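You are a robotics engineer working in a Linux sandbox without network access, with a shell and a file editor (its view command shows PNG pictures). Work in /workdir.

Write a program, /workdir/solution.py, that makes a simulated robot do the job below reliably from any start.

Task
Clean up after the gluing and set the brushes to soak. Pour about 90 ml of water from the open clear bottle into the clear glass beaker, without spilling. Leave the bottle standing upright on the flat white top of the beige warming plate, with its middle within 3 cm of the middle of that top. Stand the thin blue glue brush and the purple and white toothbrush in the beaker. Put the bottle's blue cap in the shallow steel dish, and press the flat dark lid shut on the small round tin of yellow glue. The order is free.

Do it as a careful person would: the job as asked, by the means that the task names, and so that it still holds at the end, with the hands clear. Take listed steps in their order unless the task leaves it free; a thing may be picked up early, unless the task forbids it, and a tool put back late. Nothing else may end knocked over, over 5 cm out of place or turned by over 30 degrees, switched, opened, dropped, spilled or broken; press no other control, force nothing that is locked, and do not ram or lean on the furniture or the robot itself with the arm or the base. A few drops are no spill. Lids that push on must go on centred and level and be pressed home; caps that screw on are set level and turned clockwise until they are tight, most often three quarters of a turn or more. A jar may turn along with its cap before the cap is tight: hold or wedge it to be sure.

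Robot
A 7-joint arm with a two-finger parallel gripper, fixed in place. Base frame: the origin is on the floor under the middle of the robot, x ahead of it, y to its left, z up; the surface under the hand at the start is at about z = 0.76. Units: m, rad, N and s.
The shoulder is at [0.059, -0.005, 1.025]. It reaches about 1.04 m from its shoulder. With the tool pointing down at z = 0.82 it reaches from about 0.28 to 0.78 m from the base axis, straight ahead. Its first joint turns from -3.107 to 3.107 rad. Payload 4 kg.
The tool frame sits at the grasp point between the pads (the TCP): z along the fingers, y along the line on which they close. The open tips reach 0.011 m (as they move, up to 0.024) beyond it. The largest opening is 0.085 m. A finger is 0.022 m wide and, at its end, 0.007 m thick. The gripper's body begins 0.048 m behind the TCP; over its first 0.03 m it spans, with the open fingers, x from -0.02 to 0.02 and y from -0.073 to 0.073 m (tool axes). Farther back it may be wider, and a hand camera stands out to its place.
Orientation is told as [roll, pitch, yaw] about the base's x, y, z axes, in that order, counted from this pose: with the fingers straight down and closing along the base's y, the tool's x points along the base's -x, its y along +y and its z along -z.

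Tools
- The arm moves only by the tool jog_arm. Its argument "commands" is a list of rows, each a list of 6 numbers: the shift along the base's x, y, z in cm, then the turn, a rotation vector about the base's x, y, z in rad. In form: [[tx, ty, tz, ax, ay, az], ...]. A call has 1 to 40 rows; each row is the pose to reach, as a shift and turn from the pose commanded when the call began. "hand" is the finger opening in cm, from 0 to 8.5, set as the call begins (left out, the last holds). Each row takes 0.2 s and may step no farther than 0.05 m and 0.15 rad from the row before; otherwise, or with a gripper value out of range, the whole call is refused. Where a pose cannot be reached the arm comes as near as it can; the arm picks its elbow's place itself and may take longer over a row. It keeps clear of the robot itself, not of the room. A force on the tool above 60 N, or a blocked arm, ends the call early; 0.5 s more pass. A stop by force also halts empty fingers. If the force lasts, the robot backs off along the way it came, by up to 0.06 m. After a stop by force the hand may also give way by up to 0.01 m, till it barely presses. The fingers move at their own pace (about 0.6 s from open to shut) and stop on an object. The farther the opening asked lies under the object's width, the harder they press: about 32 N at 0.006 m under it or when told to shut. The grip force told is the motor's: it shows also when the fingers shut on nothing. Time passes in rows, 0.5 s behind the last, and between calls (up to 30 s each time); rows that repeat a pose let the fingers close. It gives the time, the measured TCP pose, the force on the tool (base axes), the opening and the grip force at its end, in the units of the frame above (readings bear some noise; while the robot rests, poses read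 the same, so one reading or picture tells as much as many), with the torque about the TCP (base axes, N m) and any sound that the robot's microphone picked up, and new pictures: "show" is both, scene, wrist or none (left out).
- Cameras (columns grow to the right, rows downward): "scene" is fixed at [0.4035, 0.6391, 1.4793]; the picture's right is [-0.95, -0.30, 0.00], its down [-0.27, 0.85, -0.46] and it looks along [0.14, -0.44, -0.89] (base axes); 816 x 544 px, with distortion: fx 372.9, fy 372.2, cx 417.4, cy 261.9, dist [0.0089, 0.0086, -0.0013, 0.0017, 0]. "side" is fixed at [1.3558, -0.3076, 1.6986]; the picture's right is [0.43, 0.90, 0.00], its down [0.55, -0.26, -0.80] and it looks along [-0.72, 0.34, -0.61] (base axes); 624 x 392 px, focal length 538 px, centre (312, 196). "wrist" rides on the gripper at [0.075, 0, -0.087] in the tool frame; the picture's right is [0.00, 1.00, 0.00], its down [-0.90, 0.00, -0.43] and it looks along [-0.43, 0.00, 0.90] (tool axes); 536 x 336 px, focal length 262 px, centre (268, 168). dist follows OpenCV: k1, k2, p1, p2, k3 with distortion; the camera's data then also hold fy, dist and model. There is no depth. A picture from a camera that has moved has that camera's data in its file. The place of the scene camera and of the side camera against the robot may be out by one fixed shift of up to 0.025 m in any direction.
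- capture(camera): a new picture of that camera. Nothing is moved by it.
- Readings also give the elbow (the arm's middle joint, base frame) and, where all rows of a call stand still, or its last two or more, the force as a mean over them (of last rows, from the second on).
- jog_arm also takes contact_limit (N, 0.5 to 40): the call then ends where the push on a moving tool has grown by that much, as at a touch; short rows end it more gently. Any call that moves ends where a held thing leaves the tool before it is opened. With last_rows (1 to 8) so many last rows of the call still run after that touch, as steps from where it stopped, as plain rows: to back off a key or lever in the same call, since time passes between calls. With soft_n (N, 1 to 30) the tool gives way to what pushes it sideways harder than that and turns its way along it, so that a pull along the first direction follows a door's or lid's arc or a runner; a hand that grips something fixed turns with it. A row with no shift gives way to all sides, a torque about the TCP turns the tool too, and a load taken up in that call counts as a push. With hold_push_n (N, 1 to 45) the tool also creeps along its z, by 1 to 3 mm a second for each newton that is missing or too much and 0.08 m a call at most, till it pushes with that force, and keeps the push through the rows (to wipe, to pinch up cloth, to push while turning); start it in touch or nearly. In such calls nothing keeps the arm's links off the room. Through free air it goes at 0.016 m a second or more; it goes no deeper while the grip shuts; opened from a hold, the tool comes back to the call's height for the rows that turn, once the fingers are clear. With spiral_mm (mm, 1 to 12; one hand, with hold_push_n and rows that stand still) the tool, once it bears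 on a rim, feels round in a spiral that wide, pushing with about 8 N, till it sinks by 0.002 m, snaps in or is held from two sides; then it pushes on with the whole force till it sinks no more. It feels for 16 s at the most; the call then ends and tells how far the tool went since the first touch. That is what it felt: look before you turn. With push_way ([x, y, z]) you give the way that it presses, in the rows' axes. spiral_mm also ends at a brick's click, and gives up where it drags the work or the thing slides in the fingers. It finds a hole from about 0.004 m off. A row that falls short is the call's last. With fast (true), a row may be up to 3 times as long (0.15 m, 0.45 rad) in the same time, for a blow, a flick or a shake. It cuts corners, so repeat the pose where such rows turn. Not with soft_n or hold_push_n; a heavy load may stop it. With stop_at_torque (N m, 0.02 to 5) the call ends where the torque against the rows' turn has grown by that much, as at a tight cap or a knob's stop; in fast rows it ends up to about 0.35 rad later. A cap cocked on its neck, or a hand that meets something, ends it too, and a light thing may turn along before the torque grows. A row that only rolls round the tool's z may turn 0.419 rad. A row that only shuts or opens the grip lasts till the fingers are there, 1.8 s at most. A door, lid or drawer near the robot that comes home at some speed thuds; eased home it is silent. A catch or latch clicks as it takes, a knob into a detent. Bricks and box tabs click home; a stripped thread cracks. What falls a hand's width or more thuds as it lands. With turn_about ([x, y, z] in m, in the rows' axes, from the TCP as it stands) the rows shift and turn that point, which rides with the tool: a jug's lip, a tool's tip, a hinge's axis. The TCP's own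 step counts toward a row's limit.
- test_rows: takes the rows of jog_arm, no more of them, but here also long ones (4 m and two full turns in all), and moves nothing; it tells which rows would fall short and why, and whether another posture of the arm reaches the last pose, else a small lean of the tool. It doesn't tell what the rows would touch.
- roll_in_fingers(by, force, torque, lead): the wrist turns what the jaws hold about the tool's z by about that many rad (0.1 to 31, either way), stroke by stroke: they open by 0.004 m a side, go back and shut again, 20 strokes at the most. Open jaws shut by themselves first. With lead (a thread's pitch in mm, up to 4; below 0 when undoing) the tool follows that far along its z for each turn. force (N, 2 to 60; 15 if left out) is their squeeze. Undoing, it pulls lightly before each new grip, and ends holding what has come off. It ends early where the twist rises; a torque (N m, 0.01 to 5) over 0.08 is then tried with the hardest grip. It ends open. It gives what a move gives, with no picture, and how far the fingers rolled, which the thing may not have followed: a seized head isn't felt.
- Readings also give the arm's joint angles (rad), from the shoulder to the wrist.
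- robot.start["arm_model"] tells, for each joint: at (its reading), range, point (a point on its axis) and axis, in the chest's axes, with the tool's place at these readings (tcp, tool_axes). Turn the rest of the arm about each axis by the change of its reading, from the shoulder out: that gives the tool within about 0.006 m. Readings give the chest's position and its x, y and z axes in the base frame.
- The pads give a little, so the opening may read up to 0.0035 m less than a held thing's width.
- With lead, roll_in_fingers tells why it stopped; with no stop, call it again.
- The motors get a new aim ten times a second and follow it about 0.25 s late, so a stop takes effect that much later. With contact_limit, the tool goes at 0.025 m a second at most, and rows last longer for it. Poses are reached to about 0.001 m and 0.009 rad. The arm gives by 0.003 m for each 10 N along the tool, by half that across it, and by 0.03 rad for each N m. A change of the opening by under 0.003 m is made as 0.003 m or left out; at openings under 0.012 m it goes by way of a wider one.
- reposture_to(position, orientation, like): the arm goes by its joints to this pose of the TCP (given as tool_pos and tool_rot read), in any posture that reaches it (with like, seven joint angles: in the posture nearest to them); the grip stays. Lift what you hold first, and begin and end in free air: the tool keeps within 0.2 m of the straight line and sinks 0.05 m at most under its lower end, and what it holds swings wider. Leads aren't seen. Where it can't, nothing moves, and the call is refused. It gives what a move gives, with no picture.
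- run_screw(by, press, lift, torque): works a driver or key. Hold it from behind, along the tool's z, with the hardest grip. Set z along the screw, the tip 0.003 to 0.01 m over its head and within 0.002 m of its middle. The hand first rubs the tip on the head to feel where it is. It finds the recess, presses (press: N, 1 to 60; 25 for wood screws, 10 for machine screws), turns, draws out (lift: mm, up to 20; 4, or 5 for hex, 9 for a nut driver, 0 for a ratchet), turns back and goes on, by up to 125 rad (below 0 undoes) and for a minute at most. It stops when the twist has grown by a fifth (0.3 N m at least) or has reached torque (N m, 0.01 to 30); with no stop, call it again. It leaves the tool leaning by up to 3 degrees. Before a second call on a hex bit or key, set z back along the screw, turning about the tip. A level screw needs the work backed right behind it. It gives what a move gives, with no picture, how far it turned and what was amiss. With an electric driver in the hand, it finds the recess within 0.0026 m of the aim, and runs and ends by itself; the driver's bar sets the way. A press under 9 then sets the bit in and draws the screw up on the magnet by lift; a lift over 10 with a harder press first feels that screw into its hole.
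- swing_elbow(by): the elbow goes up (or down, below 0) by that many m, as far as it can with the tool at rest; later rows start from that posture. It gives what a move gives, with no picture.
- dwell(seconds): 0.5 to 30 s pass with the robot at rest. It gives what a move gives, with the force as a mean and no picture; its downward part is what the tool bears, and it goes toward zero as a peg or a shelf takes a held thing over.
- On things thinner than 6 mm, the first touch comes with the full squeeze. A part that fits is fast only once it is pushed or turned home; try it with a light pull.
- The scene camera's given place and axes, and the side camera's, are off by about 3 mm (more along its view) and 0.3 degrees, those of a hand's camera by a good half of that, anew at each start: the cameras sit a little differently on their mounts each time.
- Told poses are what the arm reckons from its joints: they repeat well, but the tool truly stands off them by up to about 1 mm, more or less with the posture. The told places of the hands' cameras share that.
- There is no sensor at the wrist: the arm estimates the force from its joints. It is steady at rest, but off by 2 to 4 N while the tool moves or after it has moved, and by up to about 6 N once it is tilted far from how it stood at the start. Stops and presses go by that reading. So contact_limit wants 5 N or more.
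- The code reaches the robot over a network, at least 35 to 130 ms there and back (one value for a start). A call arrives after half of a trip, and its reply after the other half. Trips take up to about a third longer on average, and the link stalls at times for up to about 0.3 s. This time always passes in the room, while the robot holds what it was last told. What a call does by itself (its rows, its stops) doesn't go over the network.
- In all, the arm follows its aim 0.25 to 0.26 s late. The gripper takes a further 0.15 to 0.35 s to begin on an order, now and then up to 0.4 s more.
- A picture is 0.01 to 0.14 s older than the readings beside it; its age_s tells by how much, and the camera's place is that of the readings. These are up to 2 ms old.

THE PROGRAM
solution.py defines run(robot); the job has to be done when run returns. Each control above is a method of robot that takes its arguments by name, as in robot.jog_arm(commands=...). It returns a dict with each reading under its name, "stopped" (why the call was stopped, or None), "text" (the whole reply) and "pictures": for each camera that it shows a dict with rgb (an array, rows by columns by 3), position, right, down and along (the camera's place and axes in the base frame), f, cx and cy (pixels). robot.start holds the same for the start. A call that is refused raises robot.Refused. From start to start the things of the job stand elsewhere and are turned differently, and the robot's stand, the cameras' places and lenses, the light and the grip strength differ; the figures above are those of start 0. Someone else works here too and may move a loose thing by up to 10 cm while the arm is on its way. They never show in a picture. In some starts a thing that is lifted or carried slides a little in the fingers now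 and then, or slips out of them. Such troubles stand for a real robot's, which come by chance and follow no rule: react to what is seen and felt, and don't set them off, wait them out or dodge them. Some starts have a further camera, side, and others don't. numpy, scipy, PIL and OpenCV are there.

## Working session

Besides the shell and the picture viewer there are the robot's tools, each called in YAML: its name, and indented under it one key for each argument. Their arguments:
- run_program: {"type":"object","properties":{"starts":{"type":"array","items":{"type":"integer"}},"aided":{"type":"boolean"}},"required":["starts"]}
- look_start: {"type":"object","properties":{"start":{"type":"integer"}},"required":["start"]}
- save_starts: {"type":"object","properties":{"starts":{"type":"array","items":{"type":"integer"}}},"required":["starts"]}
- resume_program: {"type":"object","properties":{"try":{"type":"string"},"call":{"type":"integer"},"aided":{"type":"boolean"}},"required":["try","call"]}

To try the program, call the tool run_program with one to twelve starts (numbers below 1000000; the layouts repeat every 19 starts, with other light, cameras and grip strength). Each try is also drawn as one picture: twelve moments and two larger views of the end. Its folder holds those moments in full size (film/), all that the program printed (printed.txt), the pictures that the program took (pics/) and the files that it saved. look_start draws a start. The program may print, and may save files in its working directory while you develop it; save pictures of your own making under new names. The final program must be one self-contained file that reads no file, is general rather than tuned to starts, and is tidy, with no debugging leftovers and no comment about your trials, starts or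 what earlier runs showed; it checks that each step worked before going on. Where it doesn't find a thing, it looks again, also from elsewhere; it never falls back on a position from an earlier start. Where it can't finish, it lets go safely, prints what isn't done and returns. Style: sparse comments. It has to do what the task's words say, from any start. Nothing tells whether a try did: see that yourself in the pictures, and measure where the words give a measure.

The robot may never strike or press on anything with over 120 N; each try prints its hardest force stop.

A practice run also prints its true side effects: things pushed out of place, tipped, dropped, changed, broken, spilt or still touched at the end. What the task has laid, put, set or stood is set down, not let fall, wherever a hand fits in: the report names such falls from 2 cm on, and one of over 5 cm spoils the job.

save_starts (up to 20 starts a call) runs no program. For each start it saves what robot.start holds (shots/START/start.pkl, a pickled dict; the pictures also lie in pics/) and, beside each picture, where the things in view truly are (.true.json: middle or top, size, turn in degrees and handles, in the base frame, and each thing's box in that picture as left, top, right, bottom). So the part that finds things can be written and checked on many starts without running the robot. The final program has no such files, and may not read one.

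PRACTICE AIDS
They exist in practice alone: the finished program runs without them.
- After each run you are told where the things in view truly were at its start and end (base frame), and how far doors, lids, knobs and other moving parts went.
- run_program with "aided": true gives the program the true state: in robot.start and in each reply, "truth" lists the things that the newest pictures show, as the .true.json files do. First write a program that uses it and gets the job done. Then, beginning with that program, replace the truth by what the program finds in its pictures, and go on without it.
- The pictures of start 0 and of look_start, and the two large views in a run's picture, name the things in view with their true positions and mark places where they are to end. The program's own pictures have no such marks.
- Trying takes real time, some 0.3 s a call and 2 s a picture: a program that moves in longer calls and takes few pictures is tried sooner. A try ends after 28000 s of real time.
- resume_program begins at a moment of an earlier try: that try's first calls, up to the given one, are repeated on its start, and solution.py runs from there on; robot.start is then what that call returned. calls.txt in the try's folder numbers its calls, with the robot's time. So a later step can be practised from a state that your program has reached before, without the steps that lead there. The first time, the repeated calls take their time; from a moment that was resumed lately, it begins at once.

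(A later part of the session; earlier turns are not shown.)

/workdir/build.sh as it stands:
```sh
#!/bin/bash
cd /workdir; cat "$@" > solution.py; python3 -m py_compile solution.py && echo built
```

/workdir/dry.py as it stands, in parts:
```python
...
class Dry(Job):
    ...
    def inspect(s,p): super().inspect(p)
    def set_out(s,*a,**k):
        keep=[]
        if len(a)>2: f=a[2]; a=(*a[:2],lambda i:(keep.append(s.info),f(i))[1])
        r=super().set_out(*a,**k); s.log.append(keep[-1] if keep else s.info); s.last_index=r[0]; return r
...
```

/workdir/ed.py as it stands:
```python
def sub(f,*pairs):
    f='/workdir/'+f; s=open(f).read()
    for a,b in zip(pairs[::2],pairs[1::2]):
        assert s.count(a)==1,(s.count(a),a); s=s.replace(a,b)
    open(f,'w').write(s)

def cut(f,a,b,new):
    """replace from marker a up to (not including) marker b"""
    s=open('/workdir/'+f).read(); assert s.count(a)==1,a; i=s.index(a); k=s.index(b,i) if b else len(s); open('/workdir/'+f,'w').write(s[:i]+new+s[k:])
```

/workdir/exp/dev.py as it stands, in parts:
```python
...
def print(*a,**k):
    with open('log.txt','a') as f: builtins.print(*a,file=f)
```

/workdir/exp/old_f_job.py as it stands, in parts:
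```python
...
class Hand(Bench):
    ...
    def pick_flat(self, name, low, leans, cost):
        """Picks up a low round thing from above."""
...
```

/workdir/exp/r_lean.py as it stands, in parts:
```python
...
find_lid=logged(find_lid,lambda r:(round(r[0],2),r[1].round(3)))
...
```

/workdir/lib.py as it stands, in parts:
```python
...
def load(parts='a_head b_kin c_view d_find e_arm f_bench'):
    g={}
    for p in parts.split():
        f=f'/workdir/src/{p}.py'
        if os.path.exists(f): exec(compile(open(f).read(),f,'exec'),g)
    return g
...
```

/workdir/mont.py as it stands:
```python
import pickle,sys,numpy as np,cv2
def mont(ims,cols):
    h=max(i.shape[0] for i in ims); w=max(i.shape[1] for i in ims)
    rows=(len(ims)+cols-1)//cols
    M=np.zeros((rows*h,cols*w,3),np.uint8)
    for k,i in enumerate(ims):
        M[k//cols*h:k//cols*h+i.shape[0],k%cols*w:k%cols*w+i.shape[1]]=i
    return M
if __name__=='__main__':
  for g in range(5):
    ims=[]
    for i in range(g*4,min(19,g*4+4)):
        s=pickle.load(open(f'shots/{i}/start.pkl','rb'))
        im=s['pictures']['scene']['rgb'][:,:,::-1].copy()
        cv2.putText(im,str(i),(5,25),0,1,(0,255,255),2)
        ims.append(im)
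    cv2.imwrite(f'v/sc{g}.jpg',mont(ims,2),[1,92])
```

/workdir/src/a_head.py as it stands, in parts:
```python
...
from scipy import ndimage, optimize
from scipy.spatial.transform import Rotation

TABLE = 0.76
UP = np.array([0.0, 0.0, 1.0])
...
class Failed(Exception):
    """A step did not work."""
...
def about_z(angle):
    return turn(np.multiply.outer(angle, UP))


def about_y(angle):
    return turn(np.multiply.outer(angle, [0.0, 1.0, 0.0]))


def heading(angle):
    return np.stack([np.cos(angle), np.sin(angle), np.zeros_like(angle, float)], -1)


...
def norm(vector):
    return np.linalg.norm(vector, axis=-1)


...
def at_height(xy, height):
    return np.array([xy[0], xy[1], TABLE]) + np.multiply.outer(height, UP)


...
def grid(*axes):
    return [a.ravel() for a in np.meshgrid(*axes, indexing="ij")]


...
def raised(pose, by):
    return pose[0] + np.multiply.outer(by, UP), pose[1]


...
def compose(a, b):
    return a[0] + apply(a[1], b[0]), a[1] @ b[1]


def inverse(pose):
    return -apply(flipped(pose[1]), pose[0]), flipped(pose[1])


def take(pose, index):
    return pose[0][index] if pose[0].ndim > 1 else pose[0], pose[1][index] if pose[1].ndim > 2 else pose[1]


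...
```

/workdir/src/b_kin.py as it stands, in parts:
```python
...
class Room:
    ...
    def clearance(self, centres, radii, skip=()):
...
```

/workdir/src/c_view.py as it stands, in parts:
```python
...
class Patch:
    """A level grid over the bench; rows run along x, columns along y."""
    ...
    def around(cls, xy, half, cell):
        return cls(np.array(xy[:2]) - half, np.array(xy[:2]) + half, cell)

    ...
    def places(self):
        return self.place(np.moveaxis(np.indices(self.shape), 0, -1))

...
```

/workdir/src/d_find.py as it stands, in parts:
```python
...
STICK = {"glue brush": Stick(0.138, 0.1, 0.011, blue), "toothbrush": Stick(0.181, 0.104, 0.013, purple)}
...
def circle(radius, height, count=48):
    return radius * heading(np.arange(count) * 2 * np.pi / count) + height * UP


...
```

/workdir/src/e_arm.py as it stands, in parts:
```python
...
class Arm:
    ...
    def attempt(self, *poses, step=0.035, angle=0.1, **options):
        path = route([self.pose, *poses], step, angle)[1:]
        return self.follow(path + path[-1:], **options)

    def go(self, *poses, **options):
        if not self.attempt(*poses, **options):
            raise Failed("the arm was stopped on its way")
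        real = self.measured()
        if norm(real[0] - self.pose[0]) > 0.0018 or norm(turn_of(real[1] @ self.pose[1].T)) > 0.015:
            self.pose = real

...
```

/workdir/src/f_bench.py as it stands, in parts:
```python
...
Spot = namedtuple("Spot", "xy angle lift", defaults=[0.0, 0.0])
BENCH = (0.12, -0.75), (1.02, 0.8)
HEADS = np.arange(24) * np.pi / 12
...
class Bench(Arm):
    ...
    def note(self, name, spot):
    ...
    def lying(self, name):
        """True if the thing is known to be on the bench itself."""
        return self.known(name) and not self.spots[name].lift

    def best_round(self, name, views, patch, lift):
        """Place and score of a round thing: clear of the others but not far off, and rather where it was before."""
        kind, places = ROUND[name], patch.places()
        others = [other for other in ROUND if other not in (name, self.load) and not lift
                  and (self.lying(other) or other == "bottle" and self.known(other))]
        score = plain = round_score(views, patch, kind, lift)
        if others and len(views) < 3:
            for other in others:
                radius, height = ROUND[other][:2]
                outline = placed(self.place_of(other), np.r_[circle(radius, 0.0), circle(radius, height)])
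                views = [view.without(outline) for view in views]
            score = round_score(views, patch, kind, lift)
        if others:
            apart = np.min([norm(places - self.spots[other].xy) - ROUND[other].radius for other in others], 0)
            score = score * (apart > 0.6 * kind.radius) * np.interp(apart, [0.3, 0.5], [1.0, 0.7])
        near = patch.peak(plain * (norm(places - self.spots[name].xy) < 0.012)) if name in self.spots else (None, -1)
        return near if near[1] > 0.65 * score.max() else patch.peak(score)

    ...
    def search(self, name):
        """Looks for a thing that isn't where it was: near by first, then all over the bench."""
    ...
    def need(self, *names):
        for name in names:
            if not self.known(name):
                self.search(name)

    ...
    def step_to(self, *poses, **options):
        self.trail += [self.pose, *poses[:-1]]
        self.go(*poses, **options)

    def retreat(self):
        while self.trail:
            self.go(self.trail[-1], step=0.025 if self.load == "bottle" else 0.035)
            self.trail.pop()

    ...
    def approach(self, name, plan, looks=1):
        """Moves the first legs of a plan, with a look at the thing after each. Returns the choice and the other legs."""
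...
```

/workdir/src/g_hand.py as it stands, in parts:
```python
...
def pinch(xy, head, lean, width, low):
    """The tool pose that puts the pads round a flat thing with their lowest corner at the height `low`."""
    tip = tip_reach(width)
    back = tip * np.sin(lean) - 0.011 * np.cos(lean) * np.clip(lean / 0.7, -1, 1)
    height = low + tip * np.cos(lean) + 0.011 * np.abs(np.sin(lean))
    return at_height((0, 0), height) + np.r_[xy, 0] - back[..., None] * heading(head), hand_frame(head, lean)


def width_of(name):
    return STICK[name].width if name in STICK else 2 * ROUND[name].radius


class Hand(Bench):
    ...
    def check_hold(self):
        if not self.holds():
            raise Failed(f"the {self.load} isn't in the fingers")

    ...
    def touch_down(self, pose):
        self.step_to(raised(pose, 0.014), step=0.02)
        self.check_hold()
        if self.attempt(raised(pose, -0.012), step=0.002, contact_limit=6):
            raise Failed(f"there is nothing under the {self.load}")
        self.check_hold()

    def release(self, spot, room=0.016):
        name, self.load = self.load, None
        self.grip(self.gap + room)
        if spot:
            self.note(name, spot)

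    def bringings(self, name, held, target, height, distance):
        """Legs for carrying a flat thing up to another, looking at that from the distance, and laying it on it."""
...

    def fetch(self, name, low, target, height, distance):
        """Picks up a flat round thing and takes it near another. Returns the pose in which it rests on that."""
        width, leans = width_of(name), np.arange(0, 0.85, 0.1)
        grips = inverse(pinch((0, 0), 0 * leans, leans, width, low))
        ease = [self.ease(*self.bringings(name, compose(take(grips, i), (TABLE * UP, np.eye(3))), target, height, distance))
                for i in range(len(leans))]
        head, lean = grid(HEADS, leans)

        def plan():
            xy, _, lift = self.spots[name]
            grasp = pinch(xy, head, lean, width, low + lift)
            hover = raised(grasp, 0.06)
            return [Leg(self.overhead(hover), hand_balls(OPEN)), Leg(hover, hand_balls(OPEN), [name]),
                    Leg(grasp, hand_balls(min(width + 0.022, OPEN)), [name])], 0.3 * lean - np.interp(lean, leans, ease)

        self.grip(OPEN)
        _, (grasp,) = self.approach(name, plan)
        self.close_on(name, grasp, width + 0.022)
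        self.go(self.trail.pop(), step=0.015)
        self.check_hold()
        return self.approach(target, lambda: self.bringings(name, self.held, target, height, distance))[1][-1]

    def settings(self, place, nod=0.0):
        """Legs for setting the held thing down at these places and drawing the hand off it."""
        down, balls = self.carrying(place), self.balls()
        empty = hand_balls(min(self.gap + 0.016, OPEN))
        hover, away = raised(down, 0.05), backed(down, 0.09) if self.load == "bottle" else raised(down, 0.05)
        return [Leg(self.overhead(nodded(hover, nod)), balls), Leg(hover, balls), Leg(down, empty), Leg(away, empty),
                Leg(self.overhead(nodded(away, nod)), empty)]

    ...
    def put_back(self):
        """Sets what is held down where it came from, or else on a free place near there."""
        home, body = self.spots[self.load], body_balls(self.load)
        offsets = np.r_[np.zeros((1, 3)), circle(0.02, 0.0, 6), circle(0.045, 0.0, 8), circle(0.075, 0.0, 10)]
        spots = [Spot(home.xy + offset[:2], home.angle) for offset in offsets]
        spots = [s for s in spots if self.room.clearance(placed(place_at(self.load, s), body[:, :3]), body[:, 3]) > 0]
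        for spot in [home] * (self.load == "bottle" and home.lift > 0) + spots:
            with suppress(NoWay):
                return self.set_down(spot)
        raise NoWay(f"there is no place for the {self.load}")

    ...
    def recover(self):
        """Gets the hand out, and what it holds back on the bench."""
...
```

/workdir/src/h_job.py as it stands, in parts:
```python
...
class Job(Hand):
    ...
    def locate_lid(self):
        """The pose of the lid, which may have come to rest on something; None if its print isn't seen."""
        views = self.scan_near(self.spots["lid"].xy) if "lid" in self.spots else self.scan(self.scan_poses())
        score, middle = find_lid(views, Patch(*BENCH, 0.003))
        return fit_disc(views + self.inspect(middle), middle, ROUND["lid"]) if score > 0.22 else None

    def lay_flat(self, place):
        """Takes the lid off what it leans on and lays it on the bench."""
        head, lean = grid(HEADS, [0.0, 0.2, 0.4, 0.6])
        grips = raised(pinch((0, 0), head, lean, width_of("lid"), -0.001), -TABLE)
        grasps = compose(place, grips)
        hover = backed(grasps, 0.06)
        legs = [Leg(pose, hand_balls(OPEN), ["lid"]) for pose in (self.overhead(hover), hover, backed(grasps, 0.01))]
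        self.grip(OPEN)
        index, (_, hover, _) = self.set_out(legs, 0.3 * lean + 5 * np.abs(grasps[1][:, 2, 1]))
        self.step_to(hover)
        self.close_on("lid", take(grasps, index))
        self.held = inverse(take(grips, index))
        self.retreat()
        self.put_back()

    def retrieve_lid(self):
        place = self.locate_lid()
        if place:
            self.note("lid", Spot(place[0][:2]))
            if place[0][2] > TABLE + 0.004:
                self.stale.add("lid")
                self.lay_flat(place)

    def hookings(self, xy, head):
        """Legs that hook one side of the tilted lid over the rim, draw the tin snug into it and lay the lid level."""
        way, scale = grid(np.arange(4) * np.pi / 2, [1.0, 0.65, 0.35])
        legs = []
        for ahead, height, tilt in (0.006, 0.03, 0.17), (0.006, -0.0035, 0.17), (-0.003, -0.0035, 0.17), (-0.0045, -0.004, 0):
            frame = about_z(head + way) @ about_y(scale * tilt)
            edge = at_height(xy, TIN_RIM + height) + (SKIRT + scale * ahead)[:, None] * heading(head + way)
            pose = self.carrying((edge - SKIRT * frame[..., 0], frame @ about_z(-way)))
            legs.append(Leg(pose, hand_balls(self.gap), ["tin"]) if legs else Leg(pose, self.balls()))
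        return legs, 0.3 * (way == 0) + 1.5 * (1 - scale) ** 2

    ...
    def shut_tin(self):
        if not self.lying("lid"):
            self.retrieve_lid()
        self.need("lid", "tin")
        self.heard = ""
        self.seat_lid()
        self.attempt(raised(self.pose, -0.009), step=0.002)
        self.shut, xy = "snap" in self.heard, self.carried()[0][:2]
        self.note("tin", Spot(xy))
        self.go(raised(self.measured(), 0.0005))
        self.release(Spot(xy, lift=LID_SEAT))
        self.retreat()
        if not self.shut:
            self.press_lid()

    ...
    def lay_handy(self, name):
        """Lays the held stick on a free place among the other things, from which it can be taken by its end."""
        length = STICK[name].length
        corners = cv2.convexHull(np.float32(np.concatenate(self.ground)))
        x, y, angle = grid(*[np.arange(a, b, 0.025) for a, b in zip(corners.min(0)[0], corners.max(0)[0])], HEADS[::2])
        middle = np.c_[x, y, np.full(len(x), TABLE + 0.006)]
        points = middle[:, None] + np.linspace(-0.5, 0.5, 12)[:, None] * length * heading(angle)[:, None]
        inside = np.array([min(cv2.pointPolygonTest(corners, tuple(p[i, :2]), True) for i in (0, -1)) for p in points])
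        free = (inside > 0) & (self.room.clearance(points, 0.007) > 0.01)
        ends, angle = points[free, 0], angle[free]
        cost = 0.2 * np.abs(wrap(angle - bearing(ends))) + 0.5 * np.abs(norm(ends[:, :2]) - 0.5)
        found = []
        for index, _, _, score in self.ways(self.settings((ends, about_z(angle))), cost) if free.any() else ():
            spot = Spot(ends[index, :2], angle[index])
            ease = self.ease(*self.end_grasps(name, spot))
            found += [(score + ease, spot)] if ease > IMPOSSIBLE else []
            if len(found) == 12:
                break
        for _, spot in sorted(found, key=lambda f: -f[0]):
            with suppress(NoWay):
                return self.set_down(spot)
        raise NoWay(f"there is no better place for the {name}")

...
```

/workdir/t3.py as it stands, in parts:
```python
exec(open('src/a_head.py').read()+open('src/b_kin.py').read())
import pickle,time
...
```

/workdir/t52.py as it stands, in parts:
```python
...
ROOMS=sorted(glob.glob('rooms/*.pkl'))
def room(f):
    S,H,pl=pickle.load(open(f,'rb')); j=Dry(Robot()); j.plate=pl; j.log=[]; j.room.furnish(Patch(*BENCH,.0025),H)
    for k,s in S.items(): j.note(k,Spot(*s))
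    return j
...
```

```bash
cd /workdir && cat t52.py | head -80; grep -n "def hand_balls" -A32 src/b_kin.py src/c_view.py src/d_find.py | cut -c1-170; grep -n "class Room" -A75 src/*.py | cut -d- -f3- | cut -c1-170
```

```text
"""t52.py seed count [things]: dry runs on real surveyed rooms with one thing moved"""
exec(open('dry.py').read())
ROOMS=sorted(glob.glob('rooms/*.pkl'))
def room(f):
    S,H,pl=pickle.load(open(f,'rb')); j=Dry(Robot()); j.plate=pl; j.log=[]; j.room.furnish(Patch(*BENCH,.0025),H)
    for k,s in S.items(): j.note(k,Spot(*s))
    return j
def shove(j,k,rng):
    home=j.spots[k]; ground=list(j.ground)
    for _ in range(60):
        s=Spot(home.xy+rng.uniform(.04,.1)*heading(rng.uniform(0,6.3))[:2],home.angle+(k in STICK)*rng.uniform(-.5,.5)); j.ground=list(ground); j.note(k,s)
        c=np.array([[*xy,TABLE+.008] for xy,r,_ in j.room.cylinders[k]]); r=np.array([r for _,r,_ in j.room.cylinders[k]])
        if min(j.room.clearance(c[i:i+1],r[i],[k]) for i in range(len(c)))>.008 and (c[:,0]-r).min()>j.plate[0]-.315: return
    j.note(k,home)
STEPS={'bottle':'wp','beaker':'wpgt','cap':'c','dish':'c','tin':'l','lid':'l','glue brush':'g','toothbrush':'gt'}
def trial(f,k,seed,which=None):
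    j=room(f); rng=np.random.default_rng(seed)
    if k: shove(j,k,rng)
    steps=dict(w=(j.pour,()),p=(j.park_bottle,()),c=(j.stow_cap,()),l=(j.shut_tin,()),g=(j.soak,('glue brush',)),t=(j.soak,('toothbrush',)))
    which=which or STEPS[k]; out=[]; bad=False; where=k and (j.spots[k].xy-j.plate).round(3)
    if 'w' not in which: j.note('bottle',Spot(j.plate,0,.074))
    if 'c' not in which and 'w' not in which: j.note('cap',Spot(j.spots['dish'].xy,0,.008))
    for c in which:
        fn,a=steps[c]
        for lee in (0,.003,.006):
            j.log=[]; j.room.leeway=lee
            try: fn(*a); out.append(f"{c}{'+'*int(lee/.003)}{min(x[1] for x in j.log)-int(lee*1000)}"); break
            except Failed as e:
                n=len(j.log)
                try: j.recover()
                except Exception as x: out.append(f'RECOVER {x!r}')
                j.stale.clear()
        else: out.append(f'{c} FAIL@{n}'); bad=True
    return f"{f[6:-4]}(L{int(f[6:-4])%19}) {k} {seed} {where} "+' '.join(out)
if __name__=='__main__':
    seed,count=int(sys.argv[1]),int(sys.argv[2]); names=sys.argv[3].split(',') if len(sys.argv)>3 else list(STEPS)
    if names==['none']:
        for f in ROOMS[seed::4]: print(trial(f,None,0,'wpclgt'),flush=True)
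    else:
      for n in range(seed,seed+count):
        rng=np.random.default_rng(n); print(trial(ROOMS[rng.integers(len(ROOMS))],names[n%len(names)],n),flush=True)
src/b_kin.py:67:def hand_balls(gap):
src/b_kin.py-68-    """Balls (x, y, z, radius in the tool frame) that cover the hand."""
src/b_kin.py-69-    tip, half = tip_reach(gap), gap / 2
src/b_kin.py-70-    balls = [(0, 0, z, 0.046) for z in (-0.115, -0.15, -0.19, -0.23, -0.27)]
src/b_kin.py-71-    balls += [(0, 0, -0.075, 0.028), (0.055, 0, -0.11, 0.018), (0, 0, -0.31, 0.062)]
src/b_kin.py-72-    for s in (-1, 1):
src/b_kin.py-73-        balls += [(x, s * (half + 0.004), tip - z, 0.006) for x in (-0.006, 0.006) for z in (0.006, 0.016, 0.027)]
src/b_kin.py-74-        balls += [(0, s * (half + 0.014), tip - 0.044, 0.018), (0, s * (half / 2 + 0.033), tip / 2 - 0.061, 0.021),
src/b_kin.py-75-                  (0, s * (half / 4 + 0.043), -0.076, 0.022), (0, s * 0.028, -0.08, 0.028),
src/b_kin.py-76-                  (0.079, s * 0.011, -0.091, 0.022), (-0.044, s * 0.011, -0.091, 0.023),
src/b_kin.py-77-                  (0.06, s * 0.031, -0.14, 0.023), (0.06, s * 0.01, -0.14, 0.023)]
src/b_kin.py-78-    return np.array(balls)
src/b_kin.py-79-
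src/b_kin.py-80-
src/b_kin.py-81-class Room:
src/b_kin.py-82-    """What stands on the bench: fixtures as a field of distances, loose things as upright cylinders."""
src/b_kin.py-83-
src/b_kin.py-84-    def __init__(self):
src/b_kin.py-85-        self.cylinders, self.field, self.low, self.cell = {}, np.ones((2, 2, 2)), np.zeros(3), 0.005
src/b_kin.py-86-        self.leeway = 0.0
src/b_kin.py-87-
src/b_kin.py-88-    def furnish(self, patch, heights):
src/b_kin.py-89-        heights = ndimage.maximum_filter(heights, 2)[::2, ::2]
src/b_kin.py-90-        self.low, self.cell = at_height(patch.low, 0.0), 2 * patch.cell
src/b_kin.py-91-        if heights.any():
src/b_kin.py-92-            empty = heights[..., None] <= np.arange(0, 0.4, self.cell)
src/b_kin.py-93-            self.field = ndimage.distance_transform_edt(empty, sampling=self.cell).astype(np.float32)
src/b_kin.py-94-
src/b_kin.py-95-    def clearance(self, centres, radii, skip=()):
src/b_kin.py-96-        index = np.moveaxis((centres - self.low) / self.cell, -1, 0)
src/b_kin.py-97-        gap = ndimage.map_coordinates(self.field, index, order=1, mode="nearest")
src/b_kin.py-98-        for name, parts in self.cylinders.items():
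src/b_kin.py-99-            for xy, radius, top in parts if name not in skip else ():
src/b_kin.py:81:class Room:
    """What stands on the bench: fixtures as a field of distances, loose things as upright cylinders."""

    def __init__(self):
        self.cylinders, self.field, self.low, self.cell = {}, np.ones((2, 2, 2)), np.zeros(3), 0.005
        self.leeway = 0.0

    def furnish(self, patch, heights):
        heights = ndimage.maximum_filter(heights, 2)[::2, ::2]
        self.low, self.cell = at_height(patch.low, 0.0), 2 * patch.cell
        if heights.any():
            empty = heights[..., None] <= np.arange(0, 0.4, self.cell)
            self.field = ndimage.distance_transform_edt(empty, sampling=self.cell).astype(np.float32)

    def clearance(self, centres, radii, skip=()):
        index = np.moveaxis((centres - self.low) / self.cell, -1, 0)
        gap = ndimage.map_coordinates(self.field, index, order=1, mode="nearest")
        for name, parts in self.cylinders.items():
            for xy, radius, top in parts if name not in skip else ():
                flat = np.hypot(centres[..., 0] - xy[0], centres[..., 1] - xy[1]) - radius
                high = centres[..., 2] - TABLE - top
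                outside = np.hypot(np.maximum(flat, 0), np.maximum(high, 0))
                gap = np.minimum(gap, outside + np.minimum(np.maximum(flat, high), 0))
        return (gap - radii).min(-1)

    def hand_clearance(self, pose, balls, skip=()):
        centres = pose[0][..., None, :] + balls[:, :3] @ flipped(pose[1])
        big = balls[:, 3] > 0.015
        floor = (centres[..., big, 2] - balls[big, 3]).min(-1) - TABLE + 0.01
        return np.minimum(self.clearance(centres, balls[:, 3], skip) + self.leeway, floor)

    def arm_clearance(self, points):
        s = np.linspace(0, 1, 6)[:, None]
        upper = points[:, 1, None] * (1 - s[2:]) + points[:, 3, None] * s[2:]
        fore = points[:, 3, None] * (1 - s[1:]) + points[:, 5, None] * s[1:]
        centres = np.concatenate([upper, fore], 1)
        pole = norm(centres[..., :2] - POLE).min(1) - 0.11
        return np.min([self.clearance(centres, 0.06, ["arm"]), centres[..., 2].min(1) - TABLE - 0.16, pole], 0)
```

```bash
cd /workdir && cp -r src bak/src_037 && cat > e1.py <<'E'
from ed import *
sub('src/g_hand.py','''    def fetch(self, name, low, target, height, distance):
        """Picks up a flat round thing and takes it near another. Returns the pose in which it rests on that."""
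        width, leans = width_of(name), np.arange(0, 0.85, 0.1)
        grips = inverse(pinch((0, 0), 0 * leans, leans, width, low))
        ease = [self.ease(*self.bringings(name, compose(take(grips, i), (TABLE * UP, np.eye(3))), target, height, distance))
                for i in range(len(leans))]
        head, lean = grid(HEADS, leans)
''','''    def pick_flat(self, name, low, leans, costs):
        width, (head, lean) = width_of(name), grid(HEADS, leans)
''','''[name])], 0.3 * lean - np.interp(lean, leans, ease)
''','''[name])], np.interp(lean, leans, costs)
''','''        self.go(self.trail.pop(), step=0.015)
        self.check_hold()
        return self.approach(target''','''        self.go(self.trail.pop(), step=0.015)
        self.check_hold()

    def fetch(self, name, low, target, height, distance):
        """Picks up a flat round thing and takes it near another. Returns the pose in which it rests on that."""
        leans = np.arange(0, 0.85, 0.1)
        grips = inverse(pinch((0, 0), 0 * leans, leans, width_of(name), low))
        ease = [self.ease(*self.bringings(name, compose(take(grips, i), (TABLE * UP, np.eye(3))), target, height, distance))
                for i in range(len(leans))]
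        self.pick_flat(name, low, leans, 0.3 * leans - ease)
        return self.approach(target''',
'''circle(0.075, 0.0, 10)]''','''circle(0.075, 0.0, 10), circle(0.13, 0.0, 12)]''')
cut('src/h_job.py','    def retrieve_lid(self):','    def hookings(','''    def turn_over(self):
        """Stands the lid on its edge, past upright, and draws it on, so that it tips over."""
        self.pick_flat("lid", 0.0015, [-0.7], [0.0])
        self.retreat()
        x, y, head = grid(*[np.arange(-4, 5) * 0.04] * 2, HEADS)
        place = at_height(self.spots["lid"].xy, 0.031) + np.c_[x, y, 0 * x]
        crowded = self.room.clearance(place[:, None] * [1, 1, 0] + TABLE * UP, 0.06) < 0
        legs = self.settings((place, about_z(head) @ about_y(-1.82)))
        index, (_, hover, down, *_) = self.set_out(legs, np.hypot(x, y) + crowded)
        self.step_to(hover, step=0.025)
        self.touch_down(down)
        self.attempt((self.pose[0] - 0.012 * heading(head[index]) - 0.004 * UP, down[1]), step=0.003)
        self.release(Spot(place[index, :2]), 0.03)
        self.stale.add("lid")
        self.retreat()

    def retrieve_lid(self):
        """Looks for the lost lid, which may lean on something or lie upside down."""
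        place = self.locate_lid()
        if place is None:
            self.search("lid")
            xy = self.spots["lid"].xy
            if find_lid(self.inspect(at_height(xy, 0.0)), Patch.around(xy, 0.05, 0.003))[0] < 0.12:
                self.turn_over()
        elif place[0][2] < TABLE + 0.004:
            self.note("lid", Spot(place[0][:2]))
        else:
            self.lay_flat(place)

''')
sub('src/h_job.py','''        head, lean = grid(HEADS, [0.0, 0.2, 0.4, 0.6])
        grips = raised(''','''        self.note("lid", Spot(place[0][:2]))
        self.stale.add("lid")
        head, lean = grid(HEADS, [0.0, 0.2, 0.4, 0.6])
        grips = raised(''','''        if not self.lying("lid"):
            self.retrieve_lid()
        self.need("lid", "tin")
''','''        for _ in range(2):
            if not self.lying("lid"):
                self.retrieve_lid()
        if not self.lying("lid"):
            raise Failed("the lid doesn't lie right way up")
        self.need("tin")
''')
E
PYTHONPATH=. python3 e1.py; cat ed.py; ./build.sh src/[a-z]_*.py; cat dry.py | head -70
```

```text
def sub(f,*pairs):
    f='/workdir/'+f; s=open(f).read()
    for a,b in zip(pairs[::2],pairs[1::2]):
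        assert s.count(a)==1,(s.count(a),a); s=s.replace(a,b)
    open(f,'w').write(s)

def cut(f,a,b,new):
    """replace from marker a up to (not including) marker b"""
    s=open('/workdir/'+f).read(); assert s.count(a)==1,a; i=s.index(a); k=s.index(b,i) if b else len(s); open('/workdir/'+f,'w').write(s[:i]+new+s[k:])
built
exec(open('/workdir/fake.py').read())
import lib,os
if not os.path.exists('fix.pkl'):
    V,T=lib.scan(lib.SCANS[5]); P=Patch(*BENCH,.0025); pl=np.array(T['plate']['centre'][:2])
    mv=[(T[k]['centre'][:2],ROUND[k].radius) for k in ROUND]+[(np.array(T[k]['centre'][:2])+s*heading(np.radians(T[k]['yaw']))[:2],.007) for k in STICK for s in np.linspace(-.5,.5,12)*STICK[k].length]
    H=fixtures(V,P,mv,pl[0]-.15); rel=P.places()-pl
    H[rel[...,0]<-.24]=0; H[(rel[...,0]<-.291)&(rel[...,0]>-.327)&(rel[...,1]<.293)&(rel[...,1]>-.43)]=.176
    for dy in (.23,.03,-.24): H[(rel[...,0]<-.258)&(rel[...,0]>=-.291)&(abs(rel[...,1]-dy)<.024)]=.132
    pickle.dump((H,pl),open('fix.pkl','wb'))
H0,PL0=pickle.load(open('fix.pkl','rb'))
rel=Patch(*BENCH,.0025).places()-PL0-[.063,.51]
H0[np.abs(rel).max(-1)<.06]=0
def layout(n):
    T={}
    for f in glob.glob(f'shots/{n}/pics/*.true.json'):
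        d=json.load(open(f))
        for x in (d if isinstance(d,list) else d.get('things',d)): T[x['name']]=x
    pl=np.array(T['warming plate'].get('centre',T['warming plate'].get('top'))[:2]); S={'pot':Spot(pl+[.058,.318]),'dispenser':Spot(pl+[.063,.51]),'lid':Spot(pl+[-.047,.32])}
    for k,v in lib.NAMES.items():
        if v in T and k!='plate':
            c=np.array(T[v]['centre'][:2]); a=np.radians(T[v]['yaw'])
            S[k]=Spot(c-STICK[k].length/2*heading(a)[:2],a) if k in STICK else Spot(c)
    return pl,S
class Dry(Job):
    def look(s): return None
    def confirm(s,n): return True
    def close_on(s,n,*a):
        s.robot.width=STICK[n].width if n in STICK else 2*ROUND[n].radius; super().close_on(n,*a)
    def release(s,*a): s.robot.width=0; super().release(*a)
    def ways(s,legs,cost,from_here=False):
        for i,p,q,sc in super().ways(legs,cost,from_here):
            ll=([legs[0]._replace(pose=s.pose)] if from_here else [])+[l._replace(pose=take(l.pose,i)) for l in legs]
            c=min(s.room.hand_clearance(x,b.balls,b.skip) for a,b in zip(ll,ll[1:]) for x in line(a.pose,b.pose,.02,.15))
            s.info=(i,round(float(c)*1000),round(float(s.rehearse(q[None],route([l.pose for l in ll]))[0][0]),2)); yield i,p,q,sc
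    def refit(s,v): pass
    def press_lid(s): pass
    def fit(s): pass
    def inspect(s,p): super().inspect(p)
    def set_out(s,*a,**k):
        keep=[]
        if len(a)>2: f=a[2]; a=(*a[:2],lambda i:(keep.append(s.info),f(i))[1])
        r=super().set_out(*a,**k); s.log.append(keep[-1] if keep else s.info); s.last_index=r[0]; return r
    def watch(s): pass
    def flowing(s): return s.carried()[1][2,2]<.1
def make(n,rng=None,cls=Dry):
    pl,S=layout(n); j=cls(Robot()); j.plate=pl; j.log=[]; P=Patch(*BENCH,.0025)
    H=ndimage.shift(H0,np.round((pl-PL0)/P.cell),order=0); j.room.furnish(P,H)
    for k,s in S.items(): j.note(k,s)
    if rng is not None:
        for k in rng.permutation([k for k in S if k not in('pot','dispenser')]):
            for _ in range(30):
                s=Spot(S[k].xy+rng.uniform(.04,.1)*heading(rng.uniform(0,6.3))[:2],S[k].angle+(k in STICK)*rng.uniform(-.5,.5)); j.note(k,s)
                c=np.array([[*xy,TABLE+.008] for xy,r,_ in j.room.cylinders[k]]); r=np.array([r for _,r,_ in j.room.cylinders[k]])
                if min(j.room.clearance(c[i:i+1]+[[0,0,0]],r[i],[k]) for i in range(len(c)))>.012 and (c[:,0]-r).min()>pl[0]-.315: break
            else: j.note(k,S[k])
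    return j

def gauge(*a): return 90.
def fit_ring(v,xy,*a): return xy
```

```bash
cd /workdir && cat > t108.py <<'E'
exec(open('t52.py').read().split("if __name__")[0])
import time
def td(s,pose):
    s.step_to(raised(pose,.014),step=.02); s.attempt(pose,step=.002)
Dry.touch_down=td
seen=set(); ok=n_=0
for f in ROOMS:
    n=int(f[6:-4])%19
    if n in seen: continue
    seen.add(n); out=[]
    for k in range(3):
        j=room(f); j.note('bottle',Spot(j.plate,0,.074)); rng=np.random.default_rng(n*10+k)
        home=j.spots['lid'].xy; tin=j.spots['tin'].xy
        for _ in range(200):
            xy=home+(tin-home)*rng.uniform(0,1)*(k>0)+rng.normal(0,.03,2)
            if j.room.clearance(at_height(xy,.004)[None],.034,['lid'])>0: break
        j.note('lid',Spot(xy)); t=time.time()
        for lee in (0,.003,.006):
            j.log=[]; j.room.leeway=lee
            try: j.turn_over(); out.append(f"ok{'+'*int(lee/.003)} d={norm(j.spots['lid'].xy-xy):.2f} {j.log[-1][1:]} {time.time()-t:.0f}s"); ok+=1; break
            except Failed as e:
                m=len(j.log)
                try: j.recover()
                except Exception as x: out.append(repr(x))
                j.stale.clear()
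        else: out.append(f'FAIL@{m}')
        n_+=1
    print(n,' | '.join(out),flush=True)
print(ok,n_)
E
timeout 550 python3 t108.py
```

```text
0 ok d=0.17 (16, 0.41) 3s | ok d=0.20 (15, 0.4) 2s | ok d=0.09 (16, 0.68) 4s
1 ok d=0.09 (16, 0.45) 3s | ok d=0.04 (16, 0.5) 3s | ok d=0.04 (16, 0.49) 3s
2 ok d=0.23 (12, 0.43) 2s | ok d=0.04 (16, 0.62) 5s | ok d=0.04 (16, 0.62) 4s
3 ok d=0.17 (15, 0.4) 2s | ok d=0.16 (16, 0.37) 2s | ok d=0.09 (16, 0.37) 2s
4 ok+ d=0.13 (15, 0.45) 2s | ok d=0.18 (16, 0.59) 4s | ok+ d=0.18 (16, 0.74) 4s
5 ok d=0.20 (16, 0.4) 2s | FAIL@0 | ok d=0.20 (13, 0.26) 2s
6 ok d=0.17 (16, 0.4) 2s | ok+ d=0.20 (16, 0.4) 2s | ok++ d=0.18 (16, 0.4) 2s
7 ok d=0.20 (16, 0.47) 2s | ok d=0.12 (16, 0.57) 3s | ok d=0.17 (16, 0.44) 2s
8 ok d=0.14 (16, 0.46) 1s | ok d=0.08 (15, 0.4) 3s | ok d=0.08 (16, 0.51) 4s
9 ok+ d=0.08 (16, 0.56) 2s | ok d=0.08 (16, 0.57) 2s | ok d=0.04 (10, 0.5) 2s
10 ok d=0.13 (14, 0.37) 2s | ok d=0.14 (16, 0.68) 4s | ok+ d=0.14 (16, 0.71) 4s
11 ok d=0.16 (16, 0.46) 2s | ok d=0.23 (11, 0.42) 2s | ok d=0.16 (16, 0.47) 2s
12 ok d=0.20 (16, 0.43) 2s | ok d=0.16 (16, 0.43) 2s | ok d=0.17 (12, 0.4) 2s
13 ok++ d=0.13 (16, 0.4) 3s | ok+ d=0.08 (16, 0.48) 4s | ok d=0.13 (16, 0.42) 4s
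14 ok d=0.00 (16, 0.43) 2s | ok d=0.04 (16, 0.55) 4s | ok d=0.00 (13, 0.46) 2s
15 ok d=0.23 (16, 0.4) 2s | ok d=0.16 (16, 0.46) 2s | FAIL@0
16 ok d=0.13 (16, 0.42) 2s | FAIL@0 | ok d=0.16 (16, 0.48) 2s
17 ok d=0.14 (16, 0.4) 3s | ok d=0.14 (16, 0.4) 3s | ok d=0.12 (16, 0.51) 3s
18 ok d=0.14 (16, 0.44) 2s | ok d=0.14 (16, 0.46) 5s | FAIL@0
53 57
```

```bash
cd /workdir && cat > e1.py <<'E'
from ed import *
sub('src/a_head.py','from scipy.spatial.transform','from scipy.spatial import ConvexHull\nfrom scipy.spatial.transform')
sub('src/f_bench.py','''    def best_round(self''','''    def places(self, step):
        """A grid of x, y and heading over the part of the bench where the things of the job were found."""
        ground = np.concatenate(self.ground)
        return grid(*[np.arange(a, b, step) for a, b in zip(ground.min(0), ground.max(0))], HEADS[::2])

    def vacant(self, points, radius):
        """True for each set of points that lies within that part of the bench and clear of the things."""
        sides = ConvexHull(np.concatenate(self.ground)).equations
        inside = (points[..., :2] @ sides[:, :2].T + sides[:, 2]).max((-2, -1)) < 0
        return inside & (self.room.clearance(points, radius) > 0)

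    def best_round(self''')
cut('src/h_job.py','''        length = STICK[name].length
        corners''','''        ends, angle = points''','''        x, y, angle = self.places(0.025)
        middle = np.c_[x, y, np.full(len(x), TABLE + 0.006)]
        points = middle[:, None] + np.linspace(-0.5, 0.5, 12)[:, None] * STICK[name].length * heading(angle)[:, None]
        free = self.vacant(points, 0.017)
''')
cut('src/h_job.py','''        x, y, head = grid(*[np.arange(-4''','''        self.step_to(hover, step=0.025)
        self.touch_down(down)
        self.attempt((self''','''        x, y, head = self.places(0.03)
        edge = np.c_[x, y, np.full(len(x), TABLE)]
        landing = edge[:, None] + circle(0.03, 0.0, 8) - 0.025 * heading(head)[:, None]
        cost = 0.5 * norm(edge[:, :2] - self.spots["lid"].xy) + ~self.vacant(landing, 0.015)
        index, (_, hover, down, *_) = self.set_out(self.settings((edge + 0.031 * UP, about_z(head) @ about_y(-1.82))), cost)
''')
sub('src/h_job.py','Spot(place[index, :2]), 0.03','Spot(edge[index, :2]), 0.03')
E
PYTHONPATH=. python3 e1.py; ./build.sh src/[a-z]_*.py; sed -i 's/d={norm(j.spots\[.lid.\].xy-xy):.2f}/d={norm(j.spots["lid"].xy-xy):.2f} {j.vacant(at_height(j.spots["lid"].xy,0)[None],-1)} {j.room.clearance(at_height(j.spots["lid"].xy,0)[None],0,["lid"]):.3f}/' t108.py; timeout 550 python3 t108.py
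```

```text
built
0 ok d=0.30 True 0.036 (8, 0.3) 5s | ok d=0.31 True 0.036 (8, 0.3) 5s | ok d=0.49 True 0.050 (5, 0.47) 6s
1 ok d=0.01 True 0.028 (16, 0.48) 6s | ok d=0.05 True 0.053 (16, 0.41) 7s | ok d=0.05 True 0.053 (16, 0.41) 7s
2 ok d=0.16 True 0.034 (1, 0.32) 4s | ok d=0.06 True 0.039 (2, 0.6) 4s | ok d=0.06 True 0.039 (2, 0.6) 4s
3 ok d=0.16 True 0.047 (7, 0.18) 5s | ok d=0.18 True 0.047 (7, 0.18) 5s | ok d=0.13 True 0.047 (7, 0.18) 5s
4 ok+ d=0.08 True 0.034 (16, 0.45) 4s | ok d=0.17 True 0.034 (16, 0.45) 4s | ok+ d=0.16 True 0.034 (16, 0.45) 5s
5 ok d=0.23 True 0.072 (16, 0.58) 5s | FAIL@0 | ok d=0.21 True 0.072 (16, 0.58) 5s
6 ok d=0.25 True 0.031 (6, 0.46) 5s | ok+ d=0.28 True 0.031 (9, 0.46) 6s | ok++ d=0.11 True 0.033 (8, 0.4) 6s
7 ok d=0.18 True 0.048 (13, 0.44) 4s | ok d=0.33 True 0.048 (13, 0.44) 4s | ok d=0.22 True 0.048 (13, 0.44) 4s
8 ok d=0.30 True 0.063 (13, 0.43) 5s | ok d=0.10 True 0.067 (16, 0.4) 5s | ok d=0.07 True 0.067 (16, 0.4) 5s
9 ok+ d=0.07 True 0.035 (16, 0.37) 4s | ok d=0.07 True 0.035 (16, 0.37) 4s | ok d=0.06 True 0.035 (16, 0.37) 4s
10 ok d=0.17 True 0.045 (4, 0.3) 5s | ok d=0.27 True 0.045 (4, 0.3) 5s | ok+ d=0.28 True 0.045 (7, 0.3) 5s
11 ok d=0.07 True 0.023 (5, 0.54) 4s | ok d=0.09 True 0.023 (5, 0.54) 4s | ok d=0.03 True 0.023 (5, 0.54) 4s
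12 ok d=0.19 True 0.064 (16, 0.4) 3s | ok d=0.15 True 0.064 (16, 0.4) 3s | ok d=0.18 True 0.064 (16, 0.4) 3s
13 ok++ d=0.24 True 0.051 (16, 0.51) 6s | ok+ d=0.15 True 0.051 (13, 0.5) 6s | ok d=0.14 True 0.051 (10, 0.51) 6s
14 ok d=0.01 True 0.091 (15, 0.42) 6s | ok d=0.02 True 0.049 (16, 0.45) 6s | ok d=0.01 True 0.064 (16, 0.48) 6s
15 ok d=0.23 True 0.060 (9, 0.75) 5s | ok d=0.25 True 0.060 (9, 0.75) 5s | FAIL@0
16 ok d=0.20 True 0.024 (5, 0.48) 5s | FAIL@0 | ok d=0.22 True 0.024 (5, 0.48) 5s
17 ok d=0.22 True 0.028 (10, 0.17) 6s | ok d=0.22 True 0.028 (10, 0.17) 6s | ok d=0.21 True 0.028 (10, 0.17) 6s
18 ok d=0.10 True 0.024 (16, 0.36) 4s | ok d=0.01 True 0.047 (9, 0.65) 4s | FAIL@0
53 57
```

```bash
cd /workdir && grep -n "def fixtures" -A42 src/d_find.py | cut -c1-170; python3 - <<'E'
exec(open('t52.py').read().split("if __name__")[0])
from mont import mont
ims=[];seen=set()
for f in ROOMS:
    n=int(f[6:-4])%19
    if n in seen or n not in (0,2,7,11,16,18): continue
    seen.add(n); S,H,pl=pickle.load(open(f,'rb')); j=room(f); P=Patch(*BENCH,.0025)
    im=cv2.applyColorMap(np.uint8(np.clip(H/.12,0,1)*255),cv2.COLORMAP_VIRIDIS); px=lambda xy:tuple(int(v) for v in ((np.array(xy)-P.low)/P.cell)[::-1])
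    for k,parts in j.room.cylinders.items():
        for xy,r,t in parts: cv2.circle(im,px(xy),int(r/P.cell),(255,255,255),1)
    cv2.polylines(im,[np.array([px(p) for p in cv2.convexHull(np.float32(np.concatenate(j.ground)))[:,0]])],True,(0,0,255)); cv2.putText(im,str(n),(5,20),0,.6,(0,255,255),1)
    ims.append(im)
cv2.imwrite('v/s.jpg',mont(ims,2),[1,90])
E
```

```text
250:def fixtures(views, patch, movable, near):
251-    """Heights of all that stands about, but for the `movable` circles. The board is sought at x under `near`."""
252-    heights, places = height_map(views, patch), patch.places()
253-    apart = np.min([norm(places - xy) - radius for xy, radius in movable], 0)
254-    heights[apart < 0.012] = 0
255-    wall = find_wall(views, patch, heights * (places[..., 0] < near))
256-    if wall is None:
257-        return filled(heights, patch.cell, 0.02)
258-    middle, angle, half, top = wall
259-    ahead, aside = (places - middle) @ heading(angle)[:2], np.abs((places - middle) @ heading(angle + np.pi / 2)[:2])
260-    board = (ahead < 0.006) & (ahead > -0.03) & (aside < half + 0.015)
261-    sockets = (ahead > 0) & (ahead < 0.042) & (aside < half - 0.015)
262-    plugs = filled(np.minimum(heights, top) * sockets * (ahead > 0.012), patch.cell, 0.005)
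263-    return np.max([filled(heights * (ahead > 0.045), patch.cell, 0.02), board * (top + 0.028), plugs,
264-                   sockets * (apart > 0.04) * (top - 0.02)], 0)
265-
266-
267-# ---------------------------------------------------------------- close measuring
268-
269-def circle(radius, height, count=48):
270-    return radius * heading(np.arange(count) * 2 * np.pi / count) + height * UP
271-
272-
273-def placed(pose, points):
274-    return pose[0] + points @ pose[1].T
275-
276-
277-def silhouette(view, pose, radius, height):
278-    """Outline of a low cylinder: its foot where the wall faces the camera, else its top."""
279-    foot = placed(pose, circle(radius, 0.0, 72))
280-    facing = ((foot - pose[0]) * (view.position - foot)).sum(-1) > 0
281-    return foot + np.where(facing, 0.0, height)[:, None] * pose[1][:, 2]
282-
283-
284-def normals(curve):
285-    return unit(np.gradient(curve, axis=-2))[..., ::-1] * [1, -1]
286-
287-
288-def trace(view, outline, spreads, reaches):
289-    """Offsets, each about within its spread, that lay curves on edges; and the share of the curves that do."""
290-    offsets, share = np.zeros(len(spreads)), 0.0
291-    for reach in reaches:
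292-        pixels = view.pixels(outline(offsets))
```

View /workdir/v/s.jpg

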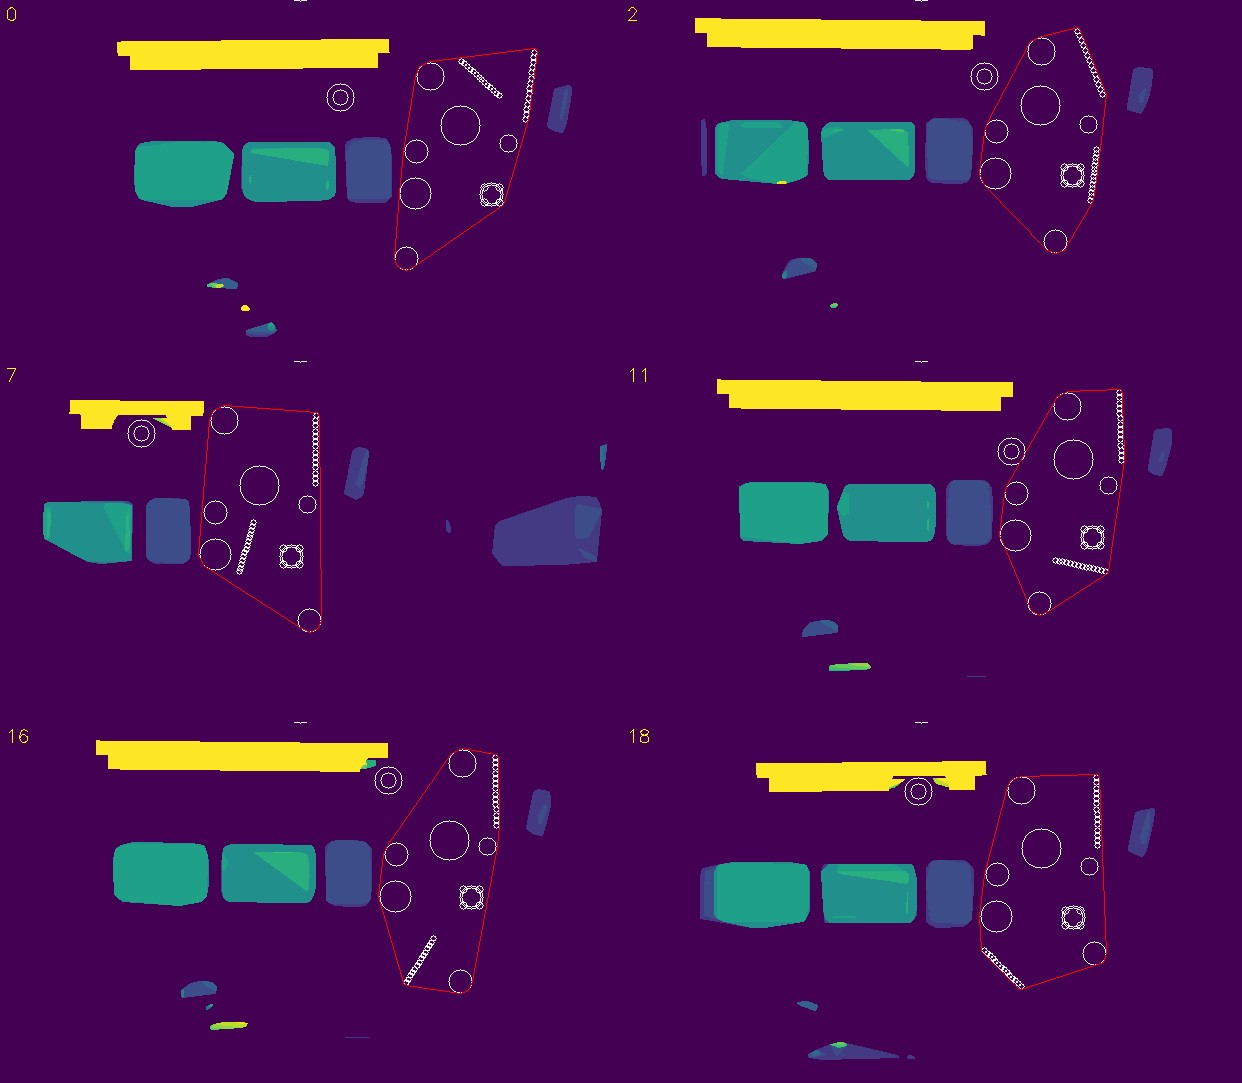

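```bash
cd /workdir && cat > e1.py <<'E'
from ed import *
cut('src/f_bench.py','    def places(self, step)','    def best_round(self','''    def outlying(self, points):
        """How far the points lie outside the part of the bench where the things of the job were found."""
        sides = ConvexHull(np.concatenate(self.ground)).equations
        return (points[..., :2] @ sides[:, :2].T + sides[:, 2]).max(-1)

''')
sub('src/h_job.py','''        x, y, angle = self.places(0.025)
''','''        ground = np.concatenate(self.ground)
        x, y, angle = grid(*[np.arange(a, b, 0.025) for a, b in zip(ground.min(0), ground.max(0))], HEADS[::2])
''','''        free = self.vacant(points, 0.017)
''','''        free = (self.outlying(points).max(1) < 0) & (self.room.clearance(points, 0.007) > 0.01)
''')
cut('src/h_job.py','''        x, y, head = self.places(0.03)''','''        index, (_, hover, down, *_) = self.set_out(self.settings((edge''','''        x, y, head = grid(*[np.arange(-7, 8) * 0.035] * 2, HEADS[::2])
        edge = at_height(self.spots["lid"].xy, 0.0) + np.c_[x, y, 0 * x]
        landing = edge - 0.025 * heading(head)
        crowded = self.room.clearance(landing[:, None], 0.05) < 0
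        cost = 0.5 * np.hypot(x, y) + 4 * np.maximum(self.outlying(landing) + 0.03, 0) + 2 * crowded
''')
E
PYTHONPATH=. python3 e1.py; ./build.sh src/[a-z]_*.py; sed -i 's/{j.vacant(at_height(j.spots\["lid"\].xy,0)\[None\],-1)}/{j.outlying(at_height(j.spots["lid"].xy,0)):.2f}/; s/j.note(.lid.,Spot(xy)); t=/j.note("cap",Spot(j.spots["dish"].xy,0,.008)); G=list(j.ground); j.note("lid",Spot(xy)); t=/; s/try: j.turn_over();/try: j.turn_over(); j.ground=G;/' t108.py; timeout 550 python3 t108.py
```

```text
built
0 ok d=0.07 -0.04 0.040 (10, 0.41) 4s | ok d=0.21 -0.02 0.038 (8, 0.52) 4s | ok d=0.05 0.02 0.034 (16, 0.43) 5s
1 ok d=0.00 -0.02 0.036 (16, 0.46) 4s | ok d=0.05 -0.07 0.033 (16, 0.41) 4s | ok d=0.05 -0.08 0.034 (16, 0.42) 4s
2 ok d=0.21 0.00 0.047 (16, 0.53) 4s | ok d=0.00 0.02 0.057 (16, 0.49) 6s | ok d=0.05 0.00 0.037 (16, 0.52) 5s
3 ok d=0.14 -0.02 0.058 (13, 0.47) 4s | ok d=0.10 -0.03 0.040 (16, 0.41) 4s | ok d=0.07 -0.03 0.041 (16, 0.37) 4s
4 ok+ d=0.19 -0.10 0.044 (16, 0.48) 3s | ok d=0.14 -0.10 0.039 (16, 0.49) 6s | ok+ d=0.16 -0.08 0.040 (16, 0.45) 6s
5 ok d=0.18 0.04 0.047 (16, 0.4) 4s | FAIL@0 | ok d=0.25 0.02 0.041 (16, 0.8) 4s
6 ok d=0.27 -0.05 0.049 (16, 0.46) 4s | ok+ d=0.08 -0.09 0.042 (13, 0.36) 4s | ok++ d=0.27 0.02 0.058 (16, 0.7) 4s
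7 ok d=0.18 -0.06 0.066 (12, 0.43) 3s | ok d=0.18 -0.06 0.068 (16, 0.43) 5s | ok d=0.18 -0.09 0.033 (14, 0.5) 4s
8 ok d=0.30 -0.06 0.061 (15, 0.43) 3s | ok d=0.10 -0.05 0.066 (16, 0.4) 5s | ok d=0.07 -0.05 0.064 (16, 0.4) 6s
9 ok+ d=0.11 -0.16 0.086 (16, 0.43) 3s | ok d=0.08 -0.11 0.042 (16, 0.39) 3s | ok d=0.11 -0.15 0.093 (16, 0.39) 3s
10 ok d=0.10 0.00 0.049 (16, 0.38) 4s | ok d=0.22 -0.09 0.042 (6, 0.45) 5s | ok+ d=0.21 0.04 0.080 (16, 0.61) 5s
11 ok d=0.18 -0.01 0.035 (13, 0.44) 4s | ok d=0.21 -0.00 0.036 (16, 0.53) 4s | ok d=0.14 -0.01 0.044 (16, 0.46) 4s
12 ok d=0.25 0.05 0.044 (16, 0.44) 4s | ok d=0.27 0.04 0.048 (16, 0.41) 4s | ok d=0.11 -0.00 0.031 (16, 0.23) 4s
13 ok++ d=0.25 -0.01 0.051 (16, 0.53) 4s | ok+ d=0.11 -0.04 0.077 (12, 0.45) 5s | ok d=0.13 -0.00 0.092 (11, 0.54) 5s
14 ok d=0.00 -0.01 0.086 (16, 0.43) 3s | ok d=0.04 -0.04 0.055 (16, 0.44) 5s | ok d=0.08 -0.02 0.053 (16, 0.43) 3s
15 ok d=0.23 -0.04 0.039 (16, 0.73) 4s | ok d=0.25 -0.05 0.061 (13, 0.76) 4s | FAIL@0
16 ok d=0.25 -0.03 0.037 (16, 0.53) 4s | FAIL@0 | ok d=0.14 -0.00 0.071 (15, 0.42) 4s
17 ok d=0.11 0.01 0.034 (16, 0.55) 4s | ok d=0.11 0.00 0.032 (14, 0.58) 4s | ok d=0.30 0.02 0.045 (16, 0.41) 4s
18 ok d=0.08 -0.03 0.042 (16, 0.4) 4s | ok d=0.00 -0.04 0.043 (7, 0.64) 6s | FAIL@0
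53 57
```

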